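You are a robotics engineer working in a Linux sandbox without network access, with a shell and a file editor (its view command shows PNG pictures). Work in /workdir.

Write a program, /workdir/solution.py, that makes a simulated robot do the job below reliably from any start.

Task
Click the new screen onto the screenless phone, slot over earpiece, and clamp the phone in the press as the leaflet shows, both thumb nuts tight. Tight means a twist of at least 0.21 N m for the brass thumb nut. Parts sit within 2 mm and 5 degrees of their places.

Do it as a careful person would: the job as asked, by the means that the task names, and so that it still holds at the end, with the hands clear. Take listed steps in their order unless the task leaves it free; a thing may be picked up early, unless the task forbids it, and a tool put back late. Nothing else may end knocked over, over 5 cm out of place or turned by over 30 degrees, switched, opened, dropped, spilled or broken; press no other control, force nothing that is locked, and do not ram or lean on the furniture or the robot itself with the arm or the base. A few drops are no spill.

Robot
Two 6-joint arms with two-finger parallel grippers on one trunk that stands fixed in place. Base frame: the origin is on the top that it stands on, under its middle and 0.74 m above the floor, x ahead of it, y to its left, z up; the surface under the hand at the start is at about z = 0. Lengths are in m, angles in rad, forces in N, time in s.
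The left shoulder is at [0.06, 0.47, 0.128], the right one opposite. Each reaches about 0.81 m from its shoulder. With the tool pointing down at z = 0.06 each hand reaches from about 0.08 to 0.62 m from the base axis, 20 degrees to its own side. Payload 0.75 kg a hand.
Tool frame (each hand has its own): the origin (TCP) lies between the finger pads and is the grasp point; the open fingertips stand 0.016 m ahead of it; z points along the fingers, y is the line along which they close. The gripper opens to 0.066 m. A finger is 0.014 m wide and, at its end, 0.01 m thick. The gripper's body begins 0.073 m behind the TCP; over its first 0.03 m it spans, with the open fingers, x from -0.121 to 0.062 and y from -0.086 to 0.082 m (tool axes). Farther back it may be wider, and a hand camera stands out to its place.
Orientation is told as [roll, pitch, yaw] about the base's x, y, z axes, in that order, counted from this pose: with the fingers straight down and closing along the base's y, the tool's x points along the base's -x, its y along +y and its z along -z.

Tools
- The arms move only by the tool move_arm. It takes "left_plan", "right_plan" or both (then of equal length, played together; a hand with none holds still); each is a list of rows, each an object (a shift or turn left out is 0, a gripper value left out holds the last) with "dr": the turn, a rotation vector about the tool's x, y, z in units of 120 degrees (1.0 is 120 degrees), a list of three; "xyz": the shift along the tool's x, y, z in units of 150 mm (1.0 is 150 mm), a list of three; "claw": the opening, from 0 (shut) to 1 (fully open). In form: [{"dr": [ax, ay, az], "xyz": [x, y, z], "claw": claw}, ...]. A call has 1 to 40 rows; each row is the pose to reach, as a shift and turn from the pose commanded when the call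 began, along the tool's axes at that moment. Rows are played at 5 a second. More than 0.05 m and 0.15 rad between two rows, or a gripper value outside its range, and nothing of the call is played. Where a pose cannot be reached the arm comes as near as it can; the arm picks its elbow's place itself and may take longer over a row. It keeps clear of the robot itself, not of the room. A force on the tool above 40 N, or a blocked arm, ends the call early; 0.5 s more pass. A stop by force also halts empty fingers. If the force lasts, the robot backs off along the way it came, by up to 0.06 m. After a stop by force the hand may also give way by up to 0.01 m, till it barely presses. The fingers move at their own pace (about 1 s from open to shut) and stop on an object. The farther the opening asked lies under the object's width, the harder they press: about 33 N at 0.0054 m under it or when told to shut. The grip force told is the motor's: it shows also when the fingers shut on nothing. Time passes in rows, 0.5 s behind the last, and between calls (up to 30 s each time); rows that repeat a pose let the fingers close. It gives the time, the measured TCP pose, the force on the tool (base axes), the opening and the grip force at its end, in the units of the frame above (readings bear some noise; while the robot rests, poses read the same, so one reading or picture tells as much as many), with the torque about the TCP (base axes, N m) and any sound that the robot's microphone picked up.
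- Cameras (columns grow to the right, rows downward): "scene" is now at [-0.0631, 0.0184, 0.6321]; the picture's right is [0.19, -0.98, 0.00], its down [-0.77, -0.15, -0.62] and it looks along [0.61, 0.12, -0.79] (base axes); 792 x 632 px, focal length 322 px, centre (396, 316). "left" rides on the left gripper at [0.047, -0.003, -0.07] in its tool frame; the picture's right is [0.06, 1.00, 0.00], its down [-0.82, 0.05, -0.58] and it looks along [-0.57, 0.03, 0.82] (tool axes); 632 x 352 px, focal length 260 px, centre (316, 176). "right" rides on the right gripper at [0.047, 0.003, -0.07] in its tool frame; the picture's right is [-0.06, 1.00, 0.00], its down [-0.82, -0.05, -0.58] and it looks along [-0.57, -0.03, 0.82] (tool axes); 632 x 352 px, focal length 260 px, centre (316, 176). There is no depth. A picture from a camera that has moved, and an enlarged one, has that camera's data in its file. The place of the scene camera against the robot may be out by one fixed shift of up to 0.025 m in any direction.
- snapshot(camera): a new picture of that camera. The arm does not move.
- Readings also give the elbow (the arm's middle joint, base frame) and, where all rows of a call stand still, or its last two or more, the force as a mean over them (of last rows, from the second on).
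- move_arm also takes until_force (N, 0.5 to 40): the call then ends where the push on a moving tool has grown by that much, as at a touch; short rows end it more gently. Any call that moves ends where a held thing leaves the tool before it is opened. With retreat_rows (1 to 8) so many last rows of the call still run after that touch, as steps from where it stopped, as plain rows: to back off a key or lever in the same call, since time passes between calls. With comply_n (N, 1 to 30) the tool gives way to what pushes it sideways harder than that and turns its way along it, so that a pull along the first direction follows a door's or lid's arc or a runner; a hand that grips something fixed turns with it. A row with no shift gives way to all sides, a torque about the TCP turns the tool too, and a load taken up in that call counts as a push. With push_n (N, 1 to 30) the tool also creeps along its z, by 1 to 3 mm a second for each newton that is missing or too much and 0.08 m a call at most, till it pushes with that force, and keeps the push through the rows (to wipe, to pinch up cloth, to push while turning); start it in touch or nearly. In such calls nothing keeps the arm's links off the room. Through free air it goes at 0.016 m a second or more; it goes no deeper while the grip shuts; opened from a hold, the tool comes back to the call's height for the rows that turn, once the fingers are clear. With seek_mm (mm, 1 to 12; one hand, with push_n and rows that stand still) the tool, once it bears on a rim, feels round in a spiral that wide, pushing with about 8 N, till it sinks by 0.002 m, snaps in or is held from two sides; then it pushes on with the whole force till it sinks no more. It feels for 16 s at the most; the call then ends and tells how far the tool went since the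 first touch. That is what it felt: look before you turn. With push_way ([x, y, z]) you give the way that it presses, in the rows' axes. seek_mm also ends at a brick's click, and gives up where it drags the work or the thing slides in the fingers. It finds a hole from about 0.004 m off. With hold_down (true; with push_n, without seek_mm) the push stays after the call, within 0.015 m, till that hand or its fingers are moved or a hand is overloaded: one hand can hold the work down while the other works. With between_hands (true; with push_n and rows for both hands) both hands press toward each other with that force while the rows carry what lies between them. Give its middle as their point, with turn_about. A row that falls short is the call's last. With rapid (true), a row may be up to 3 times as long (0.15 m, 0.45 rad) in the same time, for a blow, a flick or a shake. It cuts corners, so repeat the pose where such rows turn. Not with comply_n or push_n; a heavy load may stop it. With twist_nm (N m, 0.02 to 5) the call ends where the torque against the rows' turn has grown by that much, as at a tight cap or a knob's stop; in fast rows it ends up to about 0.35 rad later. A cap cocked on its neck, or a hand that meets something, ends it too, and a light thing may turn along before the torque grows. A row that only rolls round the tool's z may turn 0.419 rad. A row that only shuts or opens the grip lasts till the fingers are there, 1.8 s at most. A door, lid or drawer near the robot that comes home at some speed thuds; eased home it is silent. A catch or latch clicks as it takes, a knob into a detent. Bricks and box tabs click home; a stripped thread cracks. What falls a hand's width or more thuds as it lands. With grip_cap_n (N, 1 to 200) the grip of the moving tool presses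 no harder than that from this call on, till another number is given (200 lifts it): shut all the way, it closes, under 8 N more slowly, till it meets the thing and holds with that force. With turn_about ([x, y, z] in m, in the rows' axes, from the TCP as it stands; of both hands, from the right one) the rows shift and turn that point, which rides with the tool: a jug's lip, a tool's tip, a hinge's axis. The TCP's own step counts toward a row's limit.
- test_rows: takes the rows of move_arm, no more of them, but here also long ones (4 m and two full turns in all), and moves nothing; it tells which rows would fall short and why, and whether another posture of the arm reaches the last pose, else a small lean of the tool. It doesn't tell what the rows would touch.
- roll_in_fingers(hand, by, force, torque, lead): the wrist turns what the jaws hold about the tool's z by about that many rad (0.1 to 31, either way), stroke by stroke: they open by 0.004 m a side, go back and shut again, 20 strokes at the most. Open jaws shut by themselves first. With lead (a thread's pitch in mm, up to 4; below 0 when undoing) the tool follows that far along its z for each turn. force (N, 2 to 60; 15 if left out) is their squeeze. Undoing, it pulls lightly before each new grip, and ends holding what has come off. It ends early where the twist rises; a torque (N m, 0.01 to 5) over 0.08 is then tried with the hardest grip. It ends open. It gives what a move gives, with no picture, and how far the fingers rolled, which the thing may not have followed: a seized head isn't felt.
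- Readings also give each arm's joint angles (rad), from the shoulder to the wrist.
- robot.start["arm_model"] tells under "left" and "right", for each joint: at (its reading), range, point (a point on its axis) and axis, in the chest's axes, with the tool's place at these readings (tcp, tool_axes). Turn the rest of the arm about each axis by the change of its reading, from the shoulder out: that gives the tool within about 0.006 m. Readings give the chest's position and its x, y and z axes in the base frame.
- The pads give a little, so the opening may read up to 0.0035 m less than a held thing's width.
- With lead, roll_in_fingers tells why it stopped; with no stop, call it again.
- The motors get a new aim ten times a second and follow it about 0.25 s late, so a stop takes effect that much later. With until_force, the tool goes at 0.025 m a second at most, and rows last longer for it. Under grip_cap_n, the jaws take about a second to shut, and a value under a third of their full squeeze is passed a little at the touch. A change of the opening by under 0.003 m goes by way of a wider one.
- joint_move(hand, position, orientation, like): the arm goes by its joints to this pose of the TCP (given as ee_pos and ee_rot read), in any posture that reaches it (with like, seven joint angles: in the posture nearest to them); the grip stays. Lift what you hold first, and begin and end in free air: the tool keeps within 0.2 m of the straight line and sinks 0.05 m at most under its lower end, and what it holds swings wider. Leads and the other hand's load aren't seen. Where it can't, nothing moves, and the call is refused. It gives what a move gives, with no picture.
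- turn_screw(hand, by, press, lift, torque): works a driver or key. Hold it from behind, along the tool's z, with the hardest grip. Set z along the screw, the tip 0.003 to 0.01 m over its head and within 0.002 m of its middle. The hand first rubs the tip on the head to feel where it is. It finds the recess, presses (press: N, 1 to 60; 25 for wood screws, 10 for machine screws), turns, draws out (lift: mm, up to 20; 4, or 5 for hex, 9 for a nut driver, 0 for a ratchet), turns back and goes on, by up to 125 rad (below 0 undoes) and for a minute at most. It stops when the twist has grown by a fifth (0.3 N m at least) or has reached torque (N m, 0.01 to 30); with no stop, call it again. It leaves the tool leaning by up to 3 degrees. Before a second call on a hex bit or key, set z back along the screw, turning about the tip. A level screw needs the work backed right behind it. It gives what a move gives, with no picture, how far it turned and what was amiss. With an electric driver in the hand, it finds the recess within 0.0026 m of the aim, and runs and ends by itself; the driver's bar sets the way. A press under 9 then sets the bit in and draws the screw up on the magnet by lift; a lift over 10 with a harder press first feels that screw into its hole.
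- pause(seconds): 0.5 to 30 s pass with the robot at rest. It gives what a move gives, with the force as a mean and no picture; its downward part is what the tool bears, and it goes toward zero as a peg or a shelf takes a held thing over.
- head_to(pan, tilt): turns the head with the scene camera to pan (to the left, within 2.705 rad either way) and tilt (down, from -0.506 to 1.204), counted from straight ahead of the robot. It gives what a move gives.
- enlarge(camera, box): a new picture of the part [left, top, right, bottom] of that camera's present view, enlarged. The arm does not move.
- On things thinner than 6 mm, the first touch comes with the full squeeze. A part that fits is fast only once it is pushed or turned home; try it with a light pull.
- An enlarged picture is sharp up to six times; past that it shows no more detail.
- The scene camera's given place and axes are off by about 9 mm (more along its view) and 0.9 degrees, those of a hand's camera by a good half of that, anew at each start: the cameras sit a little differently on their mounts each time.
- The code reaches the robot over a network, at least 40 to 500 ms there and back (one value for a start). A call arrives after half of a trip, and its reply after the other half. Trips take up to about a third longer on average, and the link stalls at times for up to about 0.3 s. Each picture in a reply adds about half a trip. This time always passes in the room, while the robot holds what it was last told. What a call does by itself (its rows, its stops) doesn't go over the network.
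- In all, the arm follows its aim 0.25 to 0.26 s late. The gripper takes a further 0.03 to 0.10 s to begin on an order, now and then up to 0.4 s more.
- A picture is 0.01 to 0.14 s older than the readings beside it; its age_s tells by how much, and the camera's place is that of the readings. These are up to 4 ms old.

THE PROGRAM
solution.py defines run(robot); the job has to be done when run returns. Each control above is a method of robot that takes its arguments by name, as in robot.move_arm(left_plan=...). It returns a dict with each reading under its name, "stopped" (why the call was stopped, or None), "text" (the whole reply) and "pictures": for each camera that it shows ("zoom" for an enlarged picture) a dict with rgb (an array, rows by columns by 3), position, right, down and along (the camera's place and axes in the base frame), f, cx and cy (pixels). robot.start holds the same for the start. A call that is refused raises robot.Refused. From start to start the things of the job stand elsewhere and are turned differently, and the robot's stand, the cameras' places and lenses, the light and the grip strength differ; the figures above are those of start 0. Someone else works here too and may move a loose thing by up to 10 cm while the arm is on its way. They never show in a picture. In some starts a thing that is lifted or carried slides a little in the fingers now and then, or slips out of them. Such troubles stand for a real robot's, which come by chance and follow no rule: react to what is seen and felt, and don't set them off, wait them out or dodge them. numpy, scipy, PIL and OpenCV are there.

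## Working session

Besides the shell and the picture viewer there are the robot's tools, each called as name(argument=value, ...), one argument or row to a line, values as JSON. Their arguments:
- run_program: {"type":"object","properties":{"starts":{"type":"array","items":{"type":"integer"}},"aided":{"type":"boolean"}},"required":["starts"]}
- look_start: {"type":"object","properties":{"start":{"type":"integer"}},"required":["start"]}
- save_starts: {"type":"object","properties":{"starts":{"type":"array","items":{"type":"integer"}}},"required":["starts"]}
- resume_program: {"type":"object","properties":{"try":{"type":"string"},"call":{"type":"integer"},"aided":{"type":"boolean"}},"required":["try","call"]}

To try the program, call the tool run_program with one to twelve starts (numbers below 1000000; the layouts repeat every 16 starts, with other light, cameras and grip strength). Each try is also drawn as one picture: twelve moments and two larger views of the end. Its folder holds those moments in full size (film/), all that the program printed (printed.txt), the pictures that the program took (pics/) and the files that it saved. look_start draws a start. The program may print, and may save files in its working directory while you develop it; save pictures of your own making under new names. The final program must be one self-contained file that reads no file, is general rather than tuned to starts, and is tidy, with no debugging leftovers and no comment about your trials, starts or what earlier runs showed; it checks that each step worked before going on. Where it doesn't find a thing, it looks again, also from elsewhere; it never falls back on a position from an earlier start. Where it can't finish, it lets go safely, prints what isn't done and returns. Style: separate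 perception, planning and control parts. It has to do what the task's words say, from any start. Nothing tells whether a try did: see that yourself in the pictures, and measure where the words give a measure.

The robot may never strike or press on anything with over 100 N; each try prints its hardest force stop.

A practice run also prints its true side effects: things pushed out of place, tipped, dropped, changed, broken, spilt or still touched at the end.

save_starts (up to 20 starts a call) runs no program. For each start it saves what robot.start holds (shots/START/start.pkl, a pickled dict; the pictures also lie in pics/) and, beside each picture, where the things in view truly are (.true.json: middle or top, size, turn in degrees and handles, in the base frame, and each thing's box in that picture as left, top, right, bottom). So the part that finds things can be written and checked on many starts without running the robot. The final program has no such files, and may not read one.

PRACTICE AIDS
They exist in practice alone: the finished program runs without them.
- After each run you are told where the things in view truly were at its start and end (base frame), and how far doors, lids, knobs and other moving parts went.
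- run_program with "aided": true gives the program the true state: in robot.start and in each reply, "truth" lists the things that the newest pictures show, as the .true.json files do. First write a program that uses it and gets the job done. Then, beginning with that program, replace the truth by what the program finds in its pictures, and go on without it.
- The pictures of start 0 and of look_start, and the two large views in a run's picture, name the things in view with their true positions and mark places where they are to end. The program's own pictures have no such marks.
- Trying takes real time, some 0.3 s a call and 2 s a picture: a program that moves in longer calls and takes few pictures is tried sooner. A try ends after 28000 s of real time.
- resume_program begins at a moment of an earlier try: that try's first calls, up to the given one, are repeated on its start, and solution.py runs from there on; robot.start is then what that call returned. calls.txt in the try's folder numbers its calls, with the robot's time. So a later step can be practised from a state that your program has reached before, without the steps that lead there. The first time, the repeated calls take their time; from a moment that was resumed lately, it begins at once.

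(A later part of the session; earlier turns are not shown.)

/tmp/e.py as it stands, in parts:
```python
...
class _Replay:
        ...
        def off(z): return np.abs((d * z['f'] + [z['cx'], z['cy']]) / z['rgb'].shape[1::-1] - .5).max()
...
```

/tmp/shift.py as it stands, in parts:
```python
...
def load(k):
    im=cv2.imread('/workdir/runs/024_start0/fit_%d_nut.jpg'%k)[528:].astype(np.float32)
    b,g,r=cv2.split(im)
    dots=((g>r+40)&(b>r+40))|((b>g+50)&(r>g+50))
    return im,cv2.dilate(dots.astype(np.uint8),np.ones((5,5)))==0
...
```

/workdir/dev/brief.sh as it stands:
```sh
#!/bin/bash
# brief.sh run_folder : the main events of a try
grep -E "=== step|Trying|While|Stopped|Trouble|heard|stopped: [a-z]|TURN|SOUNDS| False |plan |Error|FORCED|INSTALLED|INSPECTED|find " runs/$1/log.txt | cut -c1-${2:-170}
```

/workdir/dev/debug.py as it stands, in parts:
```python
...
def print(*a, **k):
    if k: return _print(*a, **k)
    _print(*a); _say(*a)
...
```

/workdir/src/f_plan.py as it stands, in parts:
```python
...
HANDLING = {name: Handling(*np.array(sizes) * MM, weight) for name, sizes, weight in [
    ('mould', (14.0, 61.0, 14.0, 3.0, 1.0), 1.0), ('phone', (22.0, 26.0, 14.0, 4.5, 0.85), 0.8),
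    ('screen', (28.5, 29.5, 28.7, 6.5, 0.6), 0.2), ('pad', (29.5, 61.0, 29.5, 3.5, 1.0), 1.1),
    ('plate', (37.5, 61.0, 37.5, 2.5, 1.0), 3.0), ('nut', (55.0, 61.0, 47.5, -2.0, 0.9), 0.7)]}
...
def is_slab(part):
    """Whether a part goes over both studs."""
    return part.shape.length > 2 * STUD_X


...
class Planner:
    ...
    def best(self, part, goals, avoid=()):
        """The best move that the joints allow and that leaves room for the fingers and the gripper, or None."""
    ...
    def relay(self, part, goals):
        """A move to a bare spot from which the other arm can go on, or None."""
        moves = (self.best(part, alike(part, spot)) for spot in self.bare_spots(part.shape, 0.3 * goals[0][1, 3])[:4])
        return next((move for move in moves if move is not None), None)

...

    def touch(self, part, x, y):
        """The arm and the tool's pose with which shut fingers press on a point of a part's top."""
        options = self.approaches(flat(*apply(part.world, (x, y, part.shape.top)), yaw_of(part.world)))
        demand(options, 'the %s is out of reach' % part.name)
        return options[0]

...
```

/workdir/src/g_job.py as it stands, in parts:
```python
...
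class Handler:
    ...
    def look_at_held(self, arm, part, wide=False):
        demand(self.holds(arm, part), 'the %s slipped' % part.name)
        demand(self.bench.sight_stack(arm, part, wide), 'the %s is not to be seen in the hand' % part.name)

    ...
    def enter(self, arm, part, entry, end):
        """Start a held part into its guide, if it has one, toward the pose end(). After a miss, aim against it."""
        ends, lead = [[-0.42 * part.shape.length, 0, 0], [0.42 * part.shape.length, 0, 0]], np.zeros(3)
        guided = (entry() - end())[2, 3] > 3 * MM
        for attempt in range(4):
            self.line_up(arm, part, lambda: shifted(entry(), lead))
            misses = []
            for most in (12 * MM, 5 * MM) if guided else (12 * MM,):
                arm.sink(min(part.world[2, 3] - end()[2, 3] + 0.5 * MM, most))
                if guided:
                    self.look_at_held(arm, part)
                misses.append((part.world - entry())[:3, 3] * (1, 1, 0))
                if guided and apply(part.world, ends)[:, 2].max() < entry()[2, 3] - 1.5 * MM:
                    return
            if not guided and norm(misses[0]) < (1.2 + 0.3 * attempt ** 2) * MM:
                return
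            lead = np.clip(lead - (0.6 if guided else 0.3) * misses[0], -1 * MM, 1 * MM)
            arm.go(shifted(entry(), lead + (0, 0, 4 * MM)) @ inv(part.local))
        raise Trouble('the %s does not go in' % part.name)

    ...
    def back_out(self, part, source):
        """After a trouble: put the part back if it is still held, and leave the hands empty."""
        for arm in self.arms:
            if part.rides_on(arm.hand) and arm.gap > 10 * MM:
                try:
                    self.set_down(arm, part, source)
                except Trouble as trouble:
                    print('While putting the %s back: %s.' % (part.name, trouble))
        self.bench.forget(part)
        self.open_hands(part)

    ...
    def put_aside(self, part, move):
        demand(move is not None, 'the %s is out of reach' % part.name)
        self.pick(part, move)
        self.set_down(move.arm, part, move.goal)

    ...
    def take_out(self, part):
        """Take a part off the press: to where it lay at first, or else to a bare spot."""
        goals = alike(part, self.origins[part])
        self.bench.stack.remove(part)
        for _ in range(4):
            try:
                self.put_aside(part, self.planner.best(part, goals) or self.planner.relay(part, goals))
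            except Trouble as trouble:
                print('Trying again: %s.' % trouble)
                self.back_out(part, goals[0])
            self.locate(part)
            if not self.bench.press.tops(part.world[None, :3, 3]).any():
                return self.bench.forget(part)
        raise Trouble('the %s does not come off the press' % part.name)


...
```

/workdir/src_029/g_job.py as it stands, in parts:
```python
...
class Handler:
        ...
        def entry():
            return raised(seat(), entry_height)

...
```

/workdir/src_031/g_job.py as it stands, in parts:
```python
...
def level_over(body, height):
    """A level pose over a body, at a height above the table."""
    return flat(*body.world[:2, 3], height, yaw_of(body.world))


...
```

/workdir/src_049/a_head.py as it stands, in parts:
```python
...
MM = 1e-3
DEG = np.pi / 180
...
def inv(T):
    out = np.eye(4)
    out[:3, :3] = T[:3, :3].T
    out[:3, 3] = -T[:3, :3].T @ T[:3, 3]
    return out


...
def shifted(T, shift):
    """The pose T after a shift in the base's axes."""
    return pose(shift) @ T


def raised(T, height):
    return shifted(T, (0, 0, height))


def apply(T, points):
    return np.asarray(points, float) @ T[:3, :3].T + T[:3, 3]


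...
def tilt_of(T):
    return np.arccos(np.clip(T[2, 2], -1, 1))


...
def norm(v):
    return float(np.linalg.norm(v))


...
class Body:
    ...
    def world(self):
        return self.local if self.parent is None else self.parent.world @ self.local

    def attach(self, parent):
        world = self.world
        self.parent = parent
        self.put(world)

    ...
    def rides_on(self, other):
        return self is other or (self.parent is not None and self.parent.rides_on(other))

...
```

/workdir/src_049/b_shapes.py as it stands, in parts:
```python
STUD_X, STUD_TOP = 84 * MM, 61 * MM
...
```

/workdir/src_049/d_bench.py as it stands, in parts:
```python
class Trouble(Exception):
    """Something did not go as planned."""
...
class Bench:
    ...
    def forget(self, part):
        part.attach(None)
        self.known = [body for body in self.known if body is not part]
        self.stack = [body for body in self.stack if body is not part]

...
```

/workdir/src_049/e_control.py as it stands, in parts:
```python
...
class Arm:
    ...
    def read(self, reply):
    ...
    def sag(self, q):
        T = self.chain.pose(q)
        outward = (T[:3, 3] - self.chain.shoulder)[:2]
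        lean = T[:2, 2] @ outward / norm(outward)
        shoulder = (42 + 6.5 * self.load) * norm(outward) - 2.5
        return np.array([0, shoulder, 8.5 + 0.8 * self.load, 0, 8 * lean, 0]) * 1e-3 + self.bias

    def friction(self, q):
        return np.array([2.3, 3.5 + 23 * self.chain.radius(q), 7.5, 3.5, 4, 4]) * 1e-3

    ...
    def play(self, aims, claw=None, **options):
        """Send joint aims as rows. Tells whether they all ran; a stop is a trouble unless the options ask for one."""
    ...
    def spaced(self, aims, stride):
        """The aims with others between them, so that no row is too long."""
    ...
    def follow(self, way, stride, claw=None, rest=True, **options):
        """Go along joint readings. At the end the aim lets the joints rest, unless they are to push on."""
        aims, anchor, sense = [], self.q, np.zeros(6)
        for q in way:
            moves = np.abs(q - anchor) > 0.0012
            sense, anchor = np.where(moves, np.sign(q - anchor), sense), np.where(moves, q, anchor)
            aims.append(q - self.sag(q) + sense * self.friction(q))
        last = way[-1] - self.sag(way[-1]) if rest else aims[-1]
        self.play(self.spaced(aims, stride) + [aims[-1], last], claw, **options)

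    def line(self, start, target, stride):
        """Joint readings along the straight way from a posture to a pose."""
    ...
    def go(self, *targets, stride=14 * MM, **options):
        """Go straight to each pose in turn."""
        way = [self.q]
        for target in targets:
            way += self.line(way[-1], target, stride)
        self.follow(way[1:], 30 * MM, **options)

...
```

```bash
cd /workdir && cat src/d_bench.py
```

```text
class Trouble(Exception):
    """Something did not go as planned."""


def demand(condition, complaint):
    if not condition:
        raise Trouble(complaint)


def camera_pose(picture):
    u, _, v = np.linalg.svd(np.c_[picture['right'], picture['down'], picture['along']])
    T = pose(picture['position'])
    T[:3, :3] = u @ v
    return T


def twins(nut, eye):
    """The other poses in which a nut's wheel looks alike from a point: leaning the other way, and end for end."""
    T = nut.world
    axis = T[:3, 2] * np.sign(T[:3, 2] @ (eye - T[:3, 3]))
    face = apply(T, (0, 0, nut.shape.top * (axis @ T[:3, 2] > 0)))
    hinge = np.cross(axis, (eye - face) / norm(eye - face))
    return [pose(face, 2 * np.arcsin(norm(hinge)) * hinge / max(norm(hinge), 1e-9)) @ pose(-face) @ T,
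            T @ pose(2 * WHEEL_MIDDLE, (np.pi, 0, 0))]


class Bench:
    """Keeps track of where the things are, with the scene camera and the hands' cameras."""

    PRESS_AREA = (0.15, 0.48, -0.3, 0.3)
    WHOLE_AREA = (-0.05, 0.62, -0.62, 0.62)
    TILTS = np.array([(18, 0, 0), (-18, 0, 0), (0, 15, 0), (0, -15, 0)]) * DEG
    NUT_TILTS = [tilt * DEG * np.array([np.cos(a), np.sin(a), 0])
                 for tilt, ways in ((180, 1), (90, 12), (28, 6), (155, 4)) for a in np.arange(ways) * 2 * np.pi / ways]
    SURE, LIKELY, POSSIBLE = 0.94, 0.68, 0.56

    def __init__(self, robot, arms):
        self.robot, self.arms = robot, arms
        self.scene = Body('scene camera', local=camera_pose(robot.start['pictures']['scene']))
        self.overview = View(robot.start['pictures']['scene'], self.scene)
        self.press = Body('press', press_shape())
        self.mould = Body('mould', mould_shape())
        self.phone = Body('phone', phone_shape())
        self.screen = Body('screen', screen_shape())
        self.pad = Body('pad', slab_shape(96.9, 28.0, 8, 'dark'))
        self.plate = Body('plate', slab_shape(99.85, 27.05, 10, 'red'))
        self.nuts = [Body('nut', nut_shape()) for _ in range(2)]
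        self.loose = [self.mould, self.plate, self.pad, self.screen, self.phone] + self.nuts
        self.known = []
        self.stack = [self.press]
        self.fixtures = [Body('robot', robot_shape([arm.chain.shoulder for arm in arms]))]

    def blockers(self):
        return self.known + [body for arm in self.arms for body in arm.bulk]

    def around(self, points, without):
        """The things that may be near these points."""
        low, high = points.min(axis=0)[:2] - 0.14, points.max(axis=0)[:2] + 0.14
        return self.fixtures + [body for body in self.known if body not in without
                                and np.all((body.world[:2, 3] > low) & (body.world[:2, 3] < high))]

    def ground(self, points, without):
        """How high the things stand at these points' places, but for those left out."""
        return np.max([body.tops(points) for body in self.around(points, without)], axis=0)

    def room(self, points, without):
        """How far points keep from the table and from the things, but for those left out."""
        return min(points[:, 2].min(), *(body.distance(points) for body in self.around(points, without)))

    def lay_flat(self, part):
        """Set a part that seems to lie level right on what is under it."""
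        T = part.world
        heights = self.ground(apply(T, part.shape.sole(5 * MM)), [part])
        fall, ray = T[2, 3] - heights.max(), (self.scene.world - T)[:3, 3]
        most_tilt, most_fall = (2.5 * DEG, 4.5 * MM) if part.shape.symmetry else (7 * DEG, 6.5 * MM)
        if tilt_of(T) < most_tilt and abs(fall) < most_fall:
            if np.mean(heights > heights.max() - 0.5 * MM) > 0.5:
                part.local = flat(*(T[:3, 3] - ray * fall / ray[2]), yaw_of(T))

    # ----- pictures -----

    def new_overview(self):
        self.overview = View(self.robot.snapshot(camera='scene')['pictures']['scene'], self.scene)

    def zoom(self, T, shape, margin=25 * MM):
        """An enlarged scene picture round a shape at a pose."""
        pixels = self.overview.project(apply(T, np.vstack(shape.corners)))[0]
        size = self.overview.size
        border = margin * self.overview.f / norm(T[:3, 3] - self.scene.world[:3, 3])
        box = size * np.clip(((np.ptp(pixels, axis=0) + 2 * border) / size).max(), 1 / 6, 1)
        corner = np.clip((pixels.min(axis=0) + pixels.max(axis=0) - box) / 2, 0, size - box)
        reply = self.robot.enlarge(camera='scene', box=[int(v) for v in np.r_[corner, corner + box]])
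        return View(reply['pictures']['zoom'], self.scene)

    # ----- finding things from afar -----

    def survey(self):
        """Find the press and the loose parts. Their known heights correct the scene camera."""
        self.new_overview()
        views = {self.press: self.find_press()}
        for part in self.loose:
            views[part] = self.find(part)
        self.level_scene({body: view for body, view in views.items() if view is not None})
        ribs = np.array([-1, 0, 1]) * RIB_SPACING / MM
        for part, mat in ((self.screen, mat_shape(22, -8, (0, -86), 50)), (self.pad, mat_shape(0, 0, ribs, 77))):
            if part in self.known and abs(part.world[2, 3] - RIB_TOP) < 5 * MM:
                self.fixtures.append(Body('mat', mat, level_over(part, 0)))
        for part in self.known[1:]:
            self.lay_flat(part)

    def find_press(self):
        found = []
        for _, T in candidates(self.overview, self.press.shape, 0, self.PRESS_AREA, 4):
            self.press.local = T
            view = self.zoom(T, self.press.shape, 35 * MM)
            fit = Fit([(view, self.press)], {self.press: spread(12, 18, 0.8, 4)}, []).search((6, 3, 1.5)).refine()
            found.append((fit.agreement(), self.press.local, view))
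            if fit.agreement() > 0.7:
                break
        agreement, self.press.local, view = max(found, key=FIRST, default=(0, None, None))
        demand(agreement > 0.5, 'the press is not to be seen')
        self.known.append(self.press)
        self.move_all(raised(np.eye(4), -self.press.world[2, 3]))
        return view

    def move_all(self, change):
        for body in [self.scene] + self.known + self.fixtures[1:]:
            if body.parent is None:
                body.local = change @ body.local

    def level_scene(self, views):
        """Tilt and lift the whole scene so that the things that lie flat come level and to their heights."""
        rows, misses, normals = [], [], []
        for body in views:
            x, y, z = body.world[:3, 3]
            height = 0 if body is self.press or body in self.nuts else RIB_TOP
            if body is not self.mould and tilt_of(body.world) < 3 * DEG and abs(z - height) < 10 * MM:
                weight = 0.3 if body in self.nuts else 1.0
                rows.append(weight * np.array([1, y, -x]))
                misses.append(weight * (height - z))
                normals += [] if body in self.nuts else [body.world[:2, 2]]
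        nx, ny = np.median(normals or [(0, 0)], axis=0)
        rows, misses = np.vstack([*rows, (0, 0.6, 0), (0, 0, 0.6)]), np.r_[misses, 0.6 * ny, -0.6 * nx]
        lift, roll, pitch = np.linalg.lstsq(rows, misses, rcond=None)[0]
        self.move_all(pose((0, 0, lift), (roll, pitch, 0)))
        self.press.local = level_over(self.press, self.press.world[2, 3])
        Fit([(views[self.press], self.press)], {self.press: spread(2, 1.5, 0.1, 0.5)}, self.blockers()).refine()
        self.move_all(raised(np.eye(4), -self.press.world[2, 3]))

    def beside_plate(self):
        """The dark pad is easily lost in a shadow. Where the overview is dark beside the plate, it may lie there."""
        found = []
        for side in (-1, 1) if self.plate in self.known and self.plate not in self.stack else ():
            guess = Body('pad', self.pad.shape, self.plate.world @ pose((0, side * RIB_SPACING, 0)))
            found += [guess.local] if colour_share(self.overview, guess, []) > 0.4 else []
        return found

    def places(self, part, view, area, fallen):
        """Where a part may lie by its colours: on the bench and, if it may have fallen, on the press or against it."""
        found = candidates(view, part.shape, 2 * MM if part in self.nuts else RIB_TOP - 4 * MM, area, 10)
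        found = [item for item in found if not self.taken(view, item[1], part)][:4]
        x, y = self.press.world[:2, 3]
        for height in (26 * MM, 46 * MM) if fallen else ():
            found += candidates(view, part.shape, height, (x - 0.07, x + 0.07, y - 0.13, y + 0.13), 1)
        for tilt in np.array([30, -30, 55, -55]) * DEG if fallen and part.shape.symmetry else ():
            height = abs(np.sin(tilt)) * part.shape.width / 2 + 3 * MM
            found += candidates(view, part.shape, height, (x - 0.1, x + 0.1, y - 0.13, y + 0.13), 1, tilt)
        found = sorted((item for item in found if not self.taken(view, item[1], part)), key=lambda item: -item[0])
        return [T for score, T in found if score > 0.4 * found[0][0]]

    def guesses(self, part, close, area, fallen):
        """Views, poses and their spreads from which to fit a part: first as its colours suggest, then tilted."""
        shape, seen = part.shape, []
        for T in self.beside_plate() if part is self.pad and close is None else ():
            seen.append((self.zoom(T, shape, 35 * MM), T))
            for sigma in (spread(1.5, 1.5, 0.5, 0.5), spread(6, 4, 2, 4)):
                yield *seen[-1], sigma
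        for T in self.places(part, close or self.overview, area, fallen):
            views = [view for view, other in seen if norm((T - other)[:2, 3]) < 30 * MM]
            seen.append((close or (views[0] if views else self.zoom(T, shape, 35 * MM)), T))
            for tilt in (2, 9):
                yield *seen[-1], spread(8, 8, tilt, 5) if shape.symmetry else spread(5, 5, tilt / 2, 0.01)
        middle = pose((0, 0, 0.6 * shape.top))
        for (view, T), turn in product(seen[:3], self.TILTS if shape.symmetry else self.NUT_TILTS):
            turned, ray = T @ middle @ pose(turn=turn) @ inv(middle), (view.camera.world - T)[:3, 3]
            rest = max(shape.lowest(T) - 0.14 * shape.length, 1 * MM)
            T = shifted(turned, ray * (rest - shape.lowest(turned)) / ray[2])
            yield view, T, spread(8, 8, 9, 7) if shape.symmetry else spread(4, 4, 8, 0.01)

    def match(self, part, view, sigma, fallen):
        """Fit a part from where it is put. Gives how well its edges agree, less if it seems not to rest on anything."""
        fit = Fit([(view, part)], {part: sigma}, self.blockers()).search((6, 3, 1.5)).refine()
        least = 0.5 if part in self.nuts and view.camera is not self.scene else 0.35
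        if len(fit.sights[0].edges) < least * len(part.shape.edges) or colour_share(view, part, self.blockers()) < 0.25:
            return 0.0
        others = [nut for nut in self.nuts if nut in self.known]
        if part in self.nuts and any(norm((part.world - nut.world)[:2, 3]) < 26 * MM for nut in others):
            return 0.0
        top = apply(raised(part.world, part.shape.top), part.shape.sole())
        if np.mean(np.max([body.tops(top) for body in self.stack], axis=0) > top[:, 2] + 3 * MM) > 0.3:
            return 0.0
        if not fallen:
            return fit.agreement()
        bearing, doubt = (part.shape.sole(), 2 * MM) if part.shape.symmetry else (np.vstack(part.shape.corners), 7 * MM)
        gap = self.room(apply(part.world, bearing), [part])
        cover = ramp(outline_match(view, part, 'brass or glare'), 0, 0.8) if part in self.nuts else 1
        return fit.agreement() * cover - 0.12 * ramp(abs(gap), doubt, doubt + 4 * MM)

    def find(self, part, close=None, area=WHOLE_AREA, fallen=False):
        """Look for a loose part in the overview or in a hand's view. Gives the view that shows it, or None."""
        self.forget(part)
        best = nothing = (0.0, part.local, None)
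        tumbled = fallen and part in self.nuts
        for count, (view, part.local, sigma) in enumerate(self.guesses(part, close, area, fallen)):
            best = max(best, (self.match(part, view, sigma, fallen), part.local, view), key=FIRST)
            if best[0] > max(self.SURE - count * (0.005 if fallen else 0.03), self.LIKELY):
                break
        score, part.local, view = best
        for part.local in twins(part, view.camera.world[:3, 3]) if tumbled and 0 < score < self.SURE else ():
            best = max(best, (self.match(part, view, spread(2, 2, 6, 0.01), fallen), part.local, view), key=FIRST)
        _, part.local, view = best if best[0] > (self.POSSIBLE if tumbled else self.LIKELY) else nothing
        if view is not None:
            self.known.append(part)
        return view

    def taken(self, view, T, part):
        """Whether what a view shows at this place is the robot, or a part that could be mistaken for the given one."""
        rivals = self.nuts + [body for body in (self.phone, self.screen) if body not in self.stack]
        rivals = [body for body in rivals if body in self.known and part in self.nuts]
        eye, top = view.camera.world[:3, 3], apply(T, (0, 0, part.shape.top))
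        behind = eye + (top - eye) * eye[2] / (eye - top)[2]
        return hidden(behind[None], eye, self.fixtures[:1] + rivals)[0]

    def forget(self, part):
        part.attach(None)
        self.known = [body for body in self.known if body is not part]
        self.stack = [body for body in self.stack if body is not part]

    def is_bare(self, T, shape):
        """Whether the overview shows nothing but the table where a shape would lie."""
        x, y = shape.length / 2 + 10 * MM, shape.width / 2 + 20 * MM
        grid = [(a, b, 0) for a in np.linspace(-x, x, 21) for b in np.linspace(-y, y, 11)]
        pixels = self.overview.project(apply(T, grid))[0]
        if not self.overview.inside(pixels).all():
            return False
        u, v = pixels.round().astype(int).T
        things = sum(self.overview.colour(name)[v, u] for name in ('grey', 'dark', 'green', 'red', 'brass'))
        return np.mean(things) < 0.02

    # ----- measuring from nearby -----

    def sight_part(self, arm, part, wide):
        """Measure the hand against a part that lies before it. Tells whether the part is there."""
        view = arm.picture()
        for search in sorted({wide, True}):
            free = {arm.hand: spread(10, 8, 3, 3) if search else spread(2, 2, 0.7, 0.7)}
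            fit = Fit([(view, part)], free, self.blockers())
            if search:
                fit.search((8, 4, 2))
            off = fit.refine().offset()
            if fit.agreement() > 0.6 and is_within(off, 20 * MM, 9 * DEG):
                arm.learn()
                return True
            fit.undo()
        return False

    @staticmethod
    def shows(view, body):
        return bool(view.inside(view.project(body.world[:3, 3])[0]))

    def align_with_arm(self, arm):
        """Remove the scene camera's sideways error, from a hand's look at the press."""
        view, read = arm.picture(), arm.hand.world
        pairs = [(view, body) for body in self.known if self.shows(view, body)]
        best = (0, None)
        for shift in [(0, 0)] + [(x, y) for x in (-0.018, 0.018) for y in (-0.018, 0.018)]:
            arm.hand.local = shifted(read, (*shift, 0))
            fit = Fit(pairs, {arm.hand: spread(14, 8, 3, 3)}, self.blockers()).search((10, 5, 2.5)).refine()
            best = max(best, (fit.agreement(self.press), arm.hand.local), key=FIRST)
            if best[0] > 0.7:
                break
        if best[0] < 0.5:
            arm.hand.local = read
            return False
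        change = pose((*(read - best[1])[:2, 3], 0))
        self.move_all(change)
        arm.hand.local = change @ best[1]
        arm.learn()
        return True

    def sight_nut(self, arm, nut):
        """Measure the hand against the press, and how high a nut stands on its stud."""
        close, far = arm.picture(), self.zoom(self.press.world, self.press.shape, 10 * MM)
        below = [body for body in self.stack if body is not nut]
        height = spread(0.1, 3, 0.1, 0.01)
        for guides in ([], below + [nut], below):
            before = [(body, body.local) for body in (arm.hand, nut, self.scene)]
            if guides:
                Fit([(far, nut)], {nut: height}, self.blockers()).search((2.5, 1.2))
                pairs = [(close, body) for body in guides]
                Fit(pairs, {arm.hand: spread(5, 5, 2, 2)}, self.blockers()).search().refine()
                Fit([(close, nut), (far, nut)], {nut: height}, self.blockers()).search((2.5, 1.2))
            free = {arm.hand: spread(2, 2, 0.7, 0.7), self.scene: spread(0.1, 0.1, 0.02, 0.02), nut: height / 3}
            fit = Fit([(view, body) for view in (close, far) for body in below + [nut]], free, self.blockers())
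            fit.refine((2.0, 1.2, 0.8, 0.5, 0.5))
            if fit.agreement(nut, close) > 0.75 and (fit.overall(close, below) or 0) > 0.55:
                arm.learn()
                return True
            for body, local in before:
                body.local = local
        return False

    def sight_held(self, arm, part):
        """Measure how a part lies in the fingers. Tells whether it is there."""
        fit = Fit([(arm.picture(), part)], {part: self.slack(part)}, self.blockers()).search((5, 2.5, 1.2)).refine()
        if fit.agreement() < 0.55:
            fit.undo()
        return fit.agreement() >= 0.55

    @staticmethod
    def slack(part):
        return spread(4.5, 4, 5, 3) if part.shape.symmetry else spread(3.5, 3.5, 5, 0.01)

    def sight_fallen(self, arm, part):
        """Measure a part that lies anyhow: against the hand first, and then both against the scene."""
        part.attach(arm.hand)
        seen = self.sight_stack(arm, part, True, part)
        part.attach(None)
        self.lay_flat(part)
        return seen

    def sight_stack(self, arm, part, wide, focus=None):
        """Measure the hand, and a part that is held or lies there, against the press and what is on it."""
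        focus = focus or self.press
        close, far = arm.picture(), self.zoom(focus.world, focus.shape, (10 if focus is self.press else 35) * MM)
        below = [body for body in self.stack if body is not part]
        for search in sorted({wide, True}):
            before = [(body, body.local) for body in [arm.hand, part, self.scene] + below]
            if search:
                own = self.slack(part)
                if part.rides_on(arm.hand):
                    Fit([(close, part)], {part: own}, self.blockers()).search((5, 2.5, 1.2)).refine()
                pairs = [(close, body) for body in below] + ([(far, part)] if part.rides_on(arm.hand) else [])
                Fit(pairs, {arm.hand: spread(7, 6, 2, 2)}, self.blockers()).search((6, 3, 1.5)).refine()
                if not part.rides_on(arm.hand):
                    Fit([(close, part), (far, part)], {part: own}, self.blockers()).search((5, 2.5, 1.2))
            free = {arm.hand: spread(2, 2, 0.7, 0.7) if search else spread(0.5, 0.3, 0.2, 0.2),
                    self.scene: spread(0.1, 0.1, 0.02, 0.02),
                    part: spread(1, 1, 1, 0.7 if part.shape.symmetry else 0.01)}
            free.update({body: spread(0.3, 0.05, 0.03, 0.2 if body.shape.symmetry else 0.01) for body in below[1:]})
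            fit = Fit([(view, body) for view in (close, far) for body in below + [part]], free, self.blockers())
            fit.refine((2.0, 1.2, 0.8, 0.5, 0.5))
            ties = [share for share in (fit.overall(close, below), fit.overall(far, [part])) if share is not None]
            tied = min(ties) > (0.3 if max(ties) > 0.85 else 0.45) if ties else not search
            plausible = is_within(between(before[0][1], arm.hand.local), 16 * MM, 7.5 * DEG)
            if fit.agreement(part, close) > 0.55 and tied and plausible:
                arm.learn()
                return True
            for body, local in before:
                body.local = local
        return False
```

```bash
cd /workdir && dev/brief.sh 053_start407 150; cat dev/exp32.py; cat dev/rebuild.py
```

```text
[  0    2s] === step 0 look at the bench
[  5   17s] find mould True (154.6 89.2 3.6 | 0.3 -1.5 81.7) f.mould:0.99/228
[  6   21s] find plate True (343.3 308.9 15.2 | 0.6 -0.5 104.5) f.plate:1.00/152
[  7   24s] find pad True (263.9 288.7 15.1 | 0.2 -0.3 104.4) f.pad:1.00/152
[  8   36s] find screen True (336.5 -270.7 14.3 | -0.0 0.4 -81.6) f.screen:1.00/156
[  9   42s] find phone True (253.8 -285.0 11.1 | 0.1 0.3 -81.6) f.phone:1.00/222
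[ 10   44s] find nut True (155.1 -53.5 -0.5 | 0.1 0.1 0.0) f.nut:0.99/81
[ 11   47s] find nut True (424.1 -12.0 1.2 | 0.0 0.6 0.0) f.nut:0.91/81
[ 13   54s] === step 1 put the mould on the studs
[ 13   54s] plan mould ('0.71', 'left', 'grasp', '(4.0 0.0 13.0 | 0.0 0.0 0.0)', 'goal', '(319.3 8.4 14.0 | 0.0 0.0 -89.7)')
[ 40  101s] === step 2 lay the phone in the mould
[ 40  102s] plan phone ('1.06', 'right', 'grasp', '(-2.6 0.0 12.0 | 0.0 -5.0 180.0)', 'goal', '(320.0 7.8 22.0 | 0.0 0.0 -89.7)')
[ 63  149s] === step 3 lay the screen on the phone
[ 63  149s] plan screen ('1.09', 'right', 'grasp', '(-2.6 0.0 10.0 | 0.0 -5.0 180.0)', 'goal', '(320.3 7.4 28.5 | 0.0 0.0 -89.7)')
[ 87  193s] === step 4 click the screen on
[ 94  206s]     move_arm stopped: None ['heard: snap']
[ 95  208s]     move_arm stopped: None ['heard: pop']
[104  224s]     move_arm stopped: None ['heard: snap']
[107  227s] === step 5 lay the pad on
[107  227s] plan pad ('0.72', 'left', 'grasp', '(4.0 0.0 12.3 | 0.0 0.0 0.0)', 'goal', '(319.3 8.4 29.5 | 0.0 0.0 -89.7)')
[140  282s] === step 6 lay the plate on
[140  282s] plan plate ('0.78', 'left', 'grasp', '(4.0 0.0 13.3 | 0.0 0.0 0.0)', 'goal', '(319.3 8.4 37.5 | 0.0 0.0 -89.7)')
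[162  320s] === step 7 run the nuts down
[162  320s] plan nut ('0.69', 'left', 'grasp', '(-1.4 0.0 18.5 | 0.0 -5.0 0.0)', 'goal', '(318.8 92.4 55.0 | 0.0 0.0 -104.7)')
[162  321s] plan nut ('1.43', 'right', 'grasp', '(-4.1 0.0 19.5 | 0.0 -15.0 0.0)', 'goal', '(319.8 -75.6 55.0 | 0.0 0.0 90.3)')
[162  321s] plan nut ('0.15', 'right', 'grasp', '(0.0 0.0 17.8 | 0.0 0.0 0.0)', 'goal', '(319.8 -75.6 55.0 | 0.0 0.0 30.3)')
[162  322s] plan nut ('2.07', 'left', 'grasp', '(-5.4 0.0 19.9 | 0.0 -20.0 0.0)', 'goal', '(318.8 92.4 55.0 | 0.0 0.0 -74.7)')
[162  323s] plan nut ('0.69', 'left', 'grasp', '(-1.4 0.0 18.5 | 0.0 -5.0 0.0)', 'goal', '(318.8 92.4 55.0 | 0.0 0.0 -104.7)')
[222  438s]     move_arm stopped: None ['heard: pop']
[235  469s] plan nut ('1.43', 'right', 'grasp', '(-4.1 0.0 19.5 | 0.0 -15.0 0.0)', 'goal', '(319.8 -75.6 55.0 | 0.0 0.0 90.3)')
[293  584s] === step 8 tighten the nuts
[302  597s] TURN 1 (1.2, False) 0.01 p z 48.10
[316  617s] TURN 0 (1.2, False) 0.06 p z 48.13
[326  631s] TURN 1 (0.4, False) 0.03 p z 48.10
[338  648s] TURN 0 (0.8, False) 0.04 p z 48.13
[348  665s] TURN 1 (0.8, False) 0.05 p z 48.10
[359  682s] TURN 0 (0.8, False) 0.02 p z 48.13
[371  700s] TURN 1 (0.8, False) 0.07 p z 48.10
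[378  712s]     move_arm stopped: None ['heard: snap']
[380  716s]     move_arm stopped: None ['heard: pop']
[381  717s] TURN 0 (0.8, False) -0.00 p z 48.13
[389  729s]     move_arm stopped: None ['heard: snap']
[391  732s] TURN 1 (0.8, False) 0.12 S z 48.10
[402  748s]     move_arm stopped: None ['heard: pop']
[404  750s] TURN 0 (0.8, False) 0.07 p z 48.13
[412  761s]     move_arm stopped: None ['heard: snap']
[421  772s] TURN 1 (0.8, False) 0.38 S z 48.10
[431  785s] TURN 0 (0.8, False) 0.41 S z 48.13
[441  800s] TURN 1 (0.8, False) 0.40 S z 48.10
[449  816s]     move_arm stopped: None ['heard: pop']
[484  876s] plan nut ('1.76', 'right', 'grasp', '(-4.1 0.0 19.5 | 0.0 -15.0 0.0)', 'goal', '(424.2 -17.7 0.0 | 0.0 0.0 45.0)')
[502  913s] find nut True (424.7 -17.6 2.1 | 0.1 0.6 0.0) f.nut:0.47/101
[507  921s]     move_arm stopped: None ['heard: snap']
[508  924s]     move_arm stopped: None ['heard: pop']
[542  984s] plan nut ('0.95', 'left', 'grasp', '(-1.4 0.0 18.5 | 0.0 -5.0 0.0)', 'goal', '(154.1 -59.2 0.0 | 0.0 0.0 -75.0)')
[556 1006s] find nut True (154.2 -58.3 0.2 | 0.3 0.0 0.0) f.nut:0.96/81
[556 1006s] plan plate ('1.40', 'left', 'grasp', '(4.0 0.0 16.2 | 0.0 0.0 0.0)', 'goal', '(342.1 303.2 14.0 | 0.0 0.0 -75.5)')
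[563 1017s]     move_arm stopped: None ['heard: snap']
[564 1020s]     move_arm stopped: stopped in row 6 (left hand): the force on the tool passed its limit at 40 N (the readings are from after the stop);
[565 1021s] Trying again: the left arm was stopped in row 6 (left hand): the force on the tool passed its limit at 40 N (the readings are from after t
[566 1025s]     move_arm stopped: stopped in row 11 (left hand): the arm was blocked (hand on something outside); the commanded pose is now the measur
[567 1025s] While putting the plate back: the left arm was stopped in row 11 (left hand): the arm was blocked (hand on something outside).
[575 1053s] find plate True (294.5 3.2 44.0 | -8.7 -6.8 109.4) f.plate:0.53/152
[575 1053s] plan plate ('0.76', 'left', 'grasp', '(2.6 0.0 14.0 | 0.0 -5.0 0.0)', 'goal', '(342.1 303.2 14.0 | 0.0 0.0 -75.5)')
[592 1087s] find plate True (344.8 303.5 13.6 | 0.6 -0.2 102.9) f.plate:1.00/152
[592 1087s] plan pad ('1.36', 'left', 'grasp', '(4.0 0.0 16.1 | 0.0 0.0 0.0)', 'goal', '(262.7 282.9 14.0 | 0.0 0.0 -75.6)')
[594 1093s] part pad False {} hand moved (0.00 0.00 0.00 | 0.00 0.00 0.00) err (1.62 1.33 -0.65 | 0.84 0.94 -1.56)
[594 1093s] Trying again: the pad is not where it was.
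[599 1108s] find pad True (319.2 7.7 43.0 | -3.7 -10.9 90.8) f.pad:0.98/148
[599 1108s] plan pad ('1.27', 'left', 'grasp', '(1.2 0.0 13.6 | 0.0 -10.0 0.0)', 'goal', '(262.7 282.9 14.0 | 0.0 0.0 -75.6)')
[606 1120s]     move_arm stopped: stopped in row 4 (left hand): the force on the tool passed its limit at 40 N (the readings are from after the stop);
[607 1121s] Trying again: the left arm was stopped in row 4 (left hand): the force on the tool passed its limit at 40 N (the readings are from after t
[608 1124s]     move_arm stopped: stopped in row 4 (left hand): the held thing left the tool; the commanded pose is now the measured one ['stopped in 
[609 1125s] While putting the pad back: the left arm was stopped in row 4 (left hand): the held thing left the tool.
[614 1139s] find pad True (310.5 7.1 42.1 | -6.7 -10.2 97.1) f.pad:0.98/148
[614 1139s] plan pad ('1.10', 'left', 'grasp', '(1.2 0.0 13.6 | 0.0 -10.0 0.0)', 'goal', '(262.7 282.9 14.0 | 0.0 0.0 -75.6)')
[630 1188s] find pad True (260.2 279.9 18.9 | -6.4 1.5 103.8) f.pad:0.31/144
[643 1226s] find pad True (260.2 280.0 18.7 | -6.4 1.4 103.9) f.pad:0.30/144
[646 1237s] plan pad ('0.72', 'left', 'grasp', '(4.0 0.0 12.3 | 0.0 0.0 0.0)', 'goal', '(319.3 8.4 29.5 | 0.0 0.0 -89.7)')
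[675 1297s] find plate True (344.8 303.5 13.3 | 0.6 -0.3 102.9) f.plate:1.00/152
[678 1307s] plan plate ('0.79', 'left', 'grasp', '(4.0 0.0 13.3 | 0.0 0.0 0.0)', 'goal', '(319.3 8.4 37.5 | 0.0 0.0 -89.7)')
[719 1380s] find nut True (154.2 -58.4 0.2 | 0.3 0.1 0.0) f.nut:0.96/81
[724 1395s] find nut True (424.7 -17.6 1.9 | 0.0 0.6 0.0) f.nut:0.48/101
[724 1396s] plan nut ('0.69', 'left', 'grasp', '(-1.4 0.0 18.5 | 0.0 -5.0 0.0)', 'goal', '(318.8 92.4 55.0 | 0.0 0.0 -104.7)')
[724 1396s] plan nut ('1.43', 'right', 'grasp', '(-4.1 0.0 19.5 | 0.0 -15.0 0.0)', 'goal', '(319.8 -75.6 55.0 | 0.0 0.0 90.3)')
[724 1397s] plan nut ('0.15', 'right', 'grasp', '(0.0 0.0 17.8 | 0.0 0.0 0.0)', 'goal', '(319.8 -75.6 55.0 | 0.0 0.0 30.3)')
[724 1397s] plan nut ('2.17', 'left', 'grasp', '(-6.7 0.0 20.0 | 0.0 -25.0 0.0)', 'goal', '(318.8 92.4 55.0 | 0.0 0.0 -74.7)')
[724 1398s] plan nut ('0.69', 'left', 'grasp', '(-1.4 0.0 18.5 | 0.0 -5.0 0.0)', 'goal', '(318.8 92.4 55.0 | 0.0 0.0 -104.7)')
[780 1522s] plan nut ('1.43', 'right', 'grasp', '(-4.1 0.0 19.5 | 0.0 -15.0 0.0)', 'goal', '(319.8 -75.6 55.0 | 0.0 0.0 90.3)')
[784 1534s] part nut False {} hand moved (0.00 0.00 0.00 | 0.00 0.00 0.00) err (3.68 -3.06 -3.05 | -4.20 0.62 5.84)
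[784 1534s] Trying again: the nut is not where it was.
[789 1544s] find nut True (443.4 -69.9 2.9 | 0.2 0.6 0.0) f.nut:0.98/81
[792 1556s] plan nut ('1.54', 'right', 'grasp', '(2.7 0.0 17.7 | 0.0 10.0 0.0)', 'goal', '(319.8 -75.6 55.0 | 0.0 0.0 45.3)')
[855 1692s] TURN 1 (1.2, False) 0.02 S z 48.10
[868 1717s] TURN 0 (1.2, False) 0.04 S z 48.10
[877 1738s] TURN 1 (0.4, False) 0.03 S z 48.10
[888 1762s] TURN 0 (0.8, False) 0.02 S z 48.10
[901 1785s] TURN 1 (0.8, False) 0.01 S z 48.10
[911 1803s] TURN 0 (0.8, False) 0.02 S z 48.10
[922 1819s] TURN 1 (0.8, False) 0.03 S z 48.10
[932 1838s] TURN 0 (0.8, False) 0.06 S z 48.10
[942 1854s] TURN 1 (0.8, False) 0.06 S z 48.10
[955 1876s]     move_arm stopped: None ['heard: pop']
[956 1878s]     move_arm stopped: None ['heard: snap']
[957 1879s] TURN 0 (0.8, False) 0.06 S z 48.10
[964 1891s]     move_arm stopped: None ['heard: pop']
[965 1893s]     move_arm stopped: None ['heard: snap']
[965 1893s] TURN 1 (0.8, False) 0.04 S z 48.10
[974 1909s]     move_arm stopped: None ['heard: pop']
[975 1910s]     move_arm stopped: None ['heard: snap']
[976 1912s]     move_arm stopped: None ['heard: pop']
[976 1912s] TURN 0 (0.8, False) 0.05 p z 48.10
[982 1924s]     move_arm stopped: None ['heard: snap']
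[983 1926s]     move_arm stopped: None ['heard: pop']
[984 1927s]     move_arm stopped: None ['heard: snap']
[984 1927s] TURN 1 (0.8, False) 0.04 S z 48.10
[997 1947s] TURN 0 (0.8, False) 0.36 S z 48.10
[1009 1965s] TURN 1 (0.8, True) 0.42 S z 48.10
[1020 1981s] TURN 0 (0.8, True) 0.37 S z 48.10
[1023 1986s] SOUNDS ['snap', 'pop', 'snap', 'pop', 'snap', 'pop', 'snap', 'pop', 'snap', 'pop', 'snap', 'pop', 'snap', 'pop', 'snap', 'pop', 'snap', '
FROM = None
_done = []
def _overrun(s, out, b, nut):
    if not _done:
        _done.append(1); job = _last['job']; _plate(job, 'before overrun')
        arm = s.go_to(nut, False); s.spin(arm, nut, 7.5); _plate(job, 'overrun')
        s.spin(arm, nut, -7.5); _plate(job, 'undone')
_wrap(Turner, 'run_down', _overrun)
_wrap(Handler, 'take_out', lambda s, o, b, part: print('P took out', part.name, _p(part.world), 'call', _n['calls']))
_wrap(Job, 'click_screen', lambda s, o, b: print('P clicked', s.sounds, 'call', _n['calls']))
_redone = []
_wrap(Job, 'open_press', None, lambda s: (_redone.append(1), s.handler.make_room_for(None), _plate(s, 'opening'), _save(s, 40)))
def _force_redo(s, out, b):
    if not _redone:
        print('P forcing a redo')
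        for step in (s.open_press, s.click_screen, s.fit_pad, s.fit_plate, s.fit_nuts, s.tighten_nuts): step()
_wrap(Job, 'tighten_nuts', _force_redo)

import glob as _glob, json as _json
def _loadpic(path):
    path = path[:-4] if path.endswith('.png') else path
    d = _json.load(open(path + '.json')); d['rgb'] = cv2.imread(path + '.png')[:, :, ::-1].copy()
    return d
def _picmap(run):
    calls = [l.split() for l in open('/workdir/runs/%s/calls.txt' % run)]
    calls = [int(c[0]) for c in calls if c[-1] in ('snapshot', 'enlarge')]
    pics = [p for p in sorted(_glob.glob('/workdir/runs/%s/pics/*.png' % run), key=lambda p: int(_os.path.basename(p).split('_')[0])) if not _os.path.basename(p).startswith('000')]
    return dict(zip(calls, pics))
class _Replay:
    def __init__(s, run):
        m = _picmap(run); ks = sorted(m); first = min(c for c in ks if 'scene' in m[c]); end = min(c for c in ks if c > first and 'zoom' not in m[c])
        s.scene = _loadpic(m[first]); s.zooms = [_loadpic(m[c]) for c in ks if first < c < end]
    def snapshot(s, camera): return {'pictures': {'scene': s.scene}}
    def enlarge(s, camera, box):
        c = np.array([(box[0] + box[2]) / 2, (box[1] + box[3]) / 2]); d = (c - [s.scene['cx'], s.scene['cy']]) / s.scene['f']
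        def off(z): return np.abs((d * z['f'] + [z['cx'], z['cy']]) / z['rgb'].shape[1::-1] - .5).max()
        return {'pictures': {'zoom': min(s.zooms, key=off)}}
def _robot_init(s, r):
    s._r = r; s.now = r.start; s.Refused = r.Refused
    s.start = _pickle.load(open('/workdir/shots/%d/start.pkl' % FROM[1], 'rb')) if FROM else r.start
_Robot.__init__ = _robot_init
def _st(job): return 'S' if job.clicked() else 'p'
def _wait(job, arm, n=3):
    s = ''
    for _ in range(n):
        arm.command(job.robot.pause, seconds=0.5); s += _st(job)
    return s
def _tr(job, arm):
    r = job.robot.snapshot(camera=arm.side); P = job.bench.press.world[:2, 3]
    print('P   TRUTH   ', [(t['name'][:9], t['centre'], t['yaw'], t['tilt']) for t in r.get('truth', []) if norm(np.array(t['centre'][:2]) - P) < 0.1])
def _plate(job, tag):
    b = job.bench
    far = b.zoom(b.press.world, b.press.shape, 10 * MM)
    Fit([(far, x) for x in b.stack], {b.scene: spread(.2, .2, .03, .03), b.plate: spread(1, 1, .5, .3), b.pad: spread(1, 1, .5, .3)}, b.blockers()).refine((1.5, 1, .6, .5, .5))
    print('P   ', tag, _st(job), 'plate', _p(inv(b.press.world) @ b.plate.world), 'pad', _p(inv(b.press.world) @ b.pad.world))
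def _rebuild(job, press_xy, nut_heights):
    b = job.bench; b.robot = _Replay('%s_start%d' % FROM[:2]); b.survey(); b.robot = job.robot; _n['calls'] = FROM[2]
    b.move_all(pose((*(np.array(press_xy) - b.press.world[:2, 3]), 0)))
    for a in job.arms:
        a.read(job.robot.now)
    for a in job.arms:
        if a.hand.world[2, 3] < 0.15: a.rest(); a.parked = False
        else: a.aim = a.chain.inverse(pose((0.3, a.chain.shoulder[1], 0.22)) @ DOWN); a.parked = True
    parts = [b.mould, b.phone, b.screen, b.pad, b.plate]
    flip = 0 if np.sin(yaw_of(b.press.world)) < 0 else np.pi
    for x in parts: x.local = level_over(b.press, HANDLING[x.name].seat) @ flat(0, 0, 0, flip)
    left = 1 if flip else -1
    for nut, k, z in zip(b.nuts, (left, -left), nut_heights): nut.local = job.turner.on_stud(k, z)
    b.known = [b.press] + parts + b.nuts; b.stack = list(b.known)
    job.handler.make_room_for(None); _plate(job, 'rebuilt')
    x, y = b.press.world[:2, 3]
    for arm, beside in zip(job.arms, (0.13, -0.13)):
        job.handler.make_room_for(arm)
        arm.travel(flat(x, y + beside, 0.14, -np.sign(beside) * np.pi / 2) @ DOWN, claw=0.6)
        view = arm.picture()
        fit = Fit([(view, z) for z in b.stack], {arm.hand: spread(14, 8, 3, 3)}, b.blockers()).search((10, 5, 2.5)).refine(); arm.learn()
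        print('P aligned', arm.side, _agree(fit), _d(arm.error.at(arm.q)))
```

```bash
cd /workdir && cp -r src src_053 && python3 - <<'EOF'
import re
p='src/g_job.py'; s=open(p).read()

s=s.replace('''        part.attach(arm.hand)
        arm.load = HANDLING[part.name].weight

    @staticmethod
    def holds(''','''        part.attach(arm.hand)
        arm.load = HANDLING[part.name].weight
        if self.planner.studs_in(part):
            self.draw_off(arm, part)

    def draw_off(self, arm, part):
        """Lift a slab off the studs: level and in short steps, so that it does not bind."""
        for _ in range(8):
            self.look_at_held(arm, part, wide=True)
            if not self.planner.studs_in(part):
                return
            arm.go(self.planner.up_the_studs(part, 10 * MM) @ inv(part.local), stride=4 * MM)
            arm.follow([arm.q], 30 * MM)
        raise Trouble('the %s binds on the studs' % part.name)

    @staticmethod
    def holds(''')

s=s.replace('''                misses.append((part.world - entry())[:3, 3] * (1, 1, 0))
                if guided and''','''                misses.append((part.world - entry())[:3, 3] * (1, 1, 0))
                if is_slab(part) and tilt_of(part.world) > 3.5 * DEG:
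                    break
                if guided and''')

s=s.replace('''        """After a trouble: put the part back if it is still held, and leave the hands empty."""
        for arm in self.arms:
            if part.rides_on(arm.hand) and arm.gap > 10 * MM:''','''        """After a trouble: put the part back if it is still held and off the studs, and leave the hands empty."""
        for arm in self.arms:
            if part.rides_on(arm.hand) and arm.gap > 10 * MM and not self.planner.studs_in(part):''')

s=s.replace('''        """Take a part off the press: to where it lay at first, or else to a bare spot."""''','''        """Take a part off the press, by a grip that spares the one below: to where it lay, or else to a bare spot."""''')
s=s.replace('''                self.put_aside(part, self.planner.best(part, goals) or self.planner.relay(part, goals))
''','''                move = self.planner.best(part, goals) or self.planner.relay(part, goals)
                self.put_aside(part, move and move._replace(grasp=raised(move.grasp, 2.5 * MM), scrapes=False))
''')
s=s.replace('''                return self.bench.forget(part)
        raise Trouble('the %s does not come off''','''                return
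        raise Trouble('the %s does not come off''')
open(p,'w').write(s)

p='src/f_plan.py'; s=open(p).read()
s=s.replace('''    def touch(self, part, x, y):''','''    def studs_in(self, part):
        """The holes of a slab in which a stud stands, in the slab's axes, each with its stud's top."""
        ends = [(k * STUD_X, 0, 0) for k in (-1, 1)] if is_slab(part) else []
        studs = [apply(raised(self.bench.press.world, STUD_TOP), end) for end in ends]
        offsets = [(hole, stud, apply(part.world, hole) - stud) for hole, stud in product(ends, studs)]
        return [(hole, stud) for hole, stud, off in offsets if norm(off[:2]) < 5 * MM and off[2] < 1 * MM]

    def up_the_studs(self, part, height):
        """A level pose for a slab on the studs: centred on them, and higher than its higher end."""
        level = level_over(part, part.world[2, 3] + STUD_X * abs(part.world[2, 0]) + height)
        misses = [(stud - apply(level, hole)) * (1, 1, 0) for hole, stud in self.studs_in(part)]
        return shifted(level, np.mean(misses, axis=0))

    def touch(self, part, x, y):''')
open(p,'w').write(s)

p='src/e_control.py'; s=open(p).read()
s=s.replace('''            aims.append(q - self.sag(q) + sense * self.friction(q))
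        last = way[-1] - self.sag(way[-1]) if rest else aims[-1]
        self.play(self.spaced(aims, stride) + [aims[-1], last], claw, **options)
''','''            aims.append(q - self.sag(q) + sense * self.friction(q))
        last = way[-1] - self.sag(way[-1]) if rest else aims[-1]
        low, high = (self.chain.limits + (0.02, -0.02)).T
        self.play(np.clip(self.spaced(aims, stride) + [aims[-1], last], low, high), claw, **options)
''')
open(p,'w').write(s)
EOF
python3 - <<'EOF'
import pickle,numpy as np
s=pickle.load(open('/workdir/shots/0/start.pkl','rb'))
for side in ('left','right'): print(np.array(s['arm_model'][side]['range']))
EOF
grep -n "def g\b\|_wrap(" dev/debug.py | head -50
```

```text
[[-3.05433  3.05433]
 [-1.81514  1.22173]
 [ 0.       0.     ]
 [ 0.03491  3.10669]
 [-3.05433  3.05433]
 [-1.8326   2.19911]
 [-3.05433  3.05433]]
[[-3.05433  3.05433]
 [-1.81514  1.22173]
 [ 0.       0.     ]
 [ 0.03491  3.10669]
 [-3.05433  3.05433]
 [-1.8326   2.19911]
 [-3.05433  3.05433]]
26:        def g(**kw):
51:def _wrap(cls, name, after=None, before=None):
53:    def g(self, *a, **k):
59:_wrap(Fit, 'refine', lambda s, o, b, *a, **k: _last.update(fit=s))
80:_wrap(Bench, 'sight_part', _sight_after('part'), _sight_before)
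81:_wrap(Bench, 'sight_stack', _sight_after('stack'), _sight_before)
82:_wrap(Bench, 'sight_nut', _sight_after('nut'), _sight_before)
83:_wrap(Bench, 'align_with_arm', _sight_after('align'), _sight_before)
84:_wrap(Bench, 'find', lambda s, o, b, part, *a, **k: (_draw(_last['fit'], 'find') if o is not None else 0, _say('find', part.name, o is not None, _p(part.world), _agree(_last['fit']))))
85:_wrap(Bench, 'survey', lambda s, o, b: [_say('  ', x.name, _p(x.world)) for x in s.known])
89:_wrap(Arm, 'play', _played)
90:_wrap(Planner, 'best', lambda s, o, b, part, *a, **k: _say('plan', part.name, None if o is None else ('%.2f' % o.cost, o.arm.side, 'grasp', _p(o.grasp @ DOWN), 'goal', _p(o.goal))))
91:_wrap(Turner, 'twist', lambda s, o, b, arm: _say('      twist %.2f wound %.3f lag %.3f Tz %.2f' % (o, arm.wound, arm.roll_lag, arm.reply[arm.side + '_torque'][2])))
92:_wrap(Turner, 'turn_on', lambda s, o, b, nut, *a, **k: _say('TURN', s.bench.nuts.index(nut), a, '%.2f' % o, 'S' if s.clicked() else 'p', 'z %.2f' % (nut.world[2, 3] * 1e3)))
110:_wrap(Bench, 'sight_held', lambda s, o, b, arm, part: (_draw(_last['fit'], 'held'), _say('held', part.name, o, _agree(_last['fit']), 'moved', _d(between(b[1], part.local)), 'in hand', _p(DOWN @ part.local))), _sight_before)
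```

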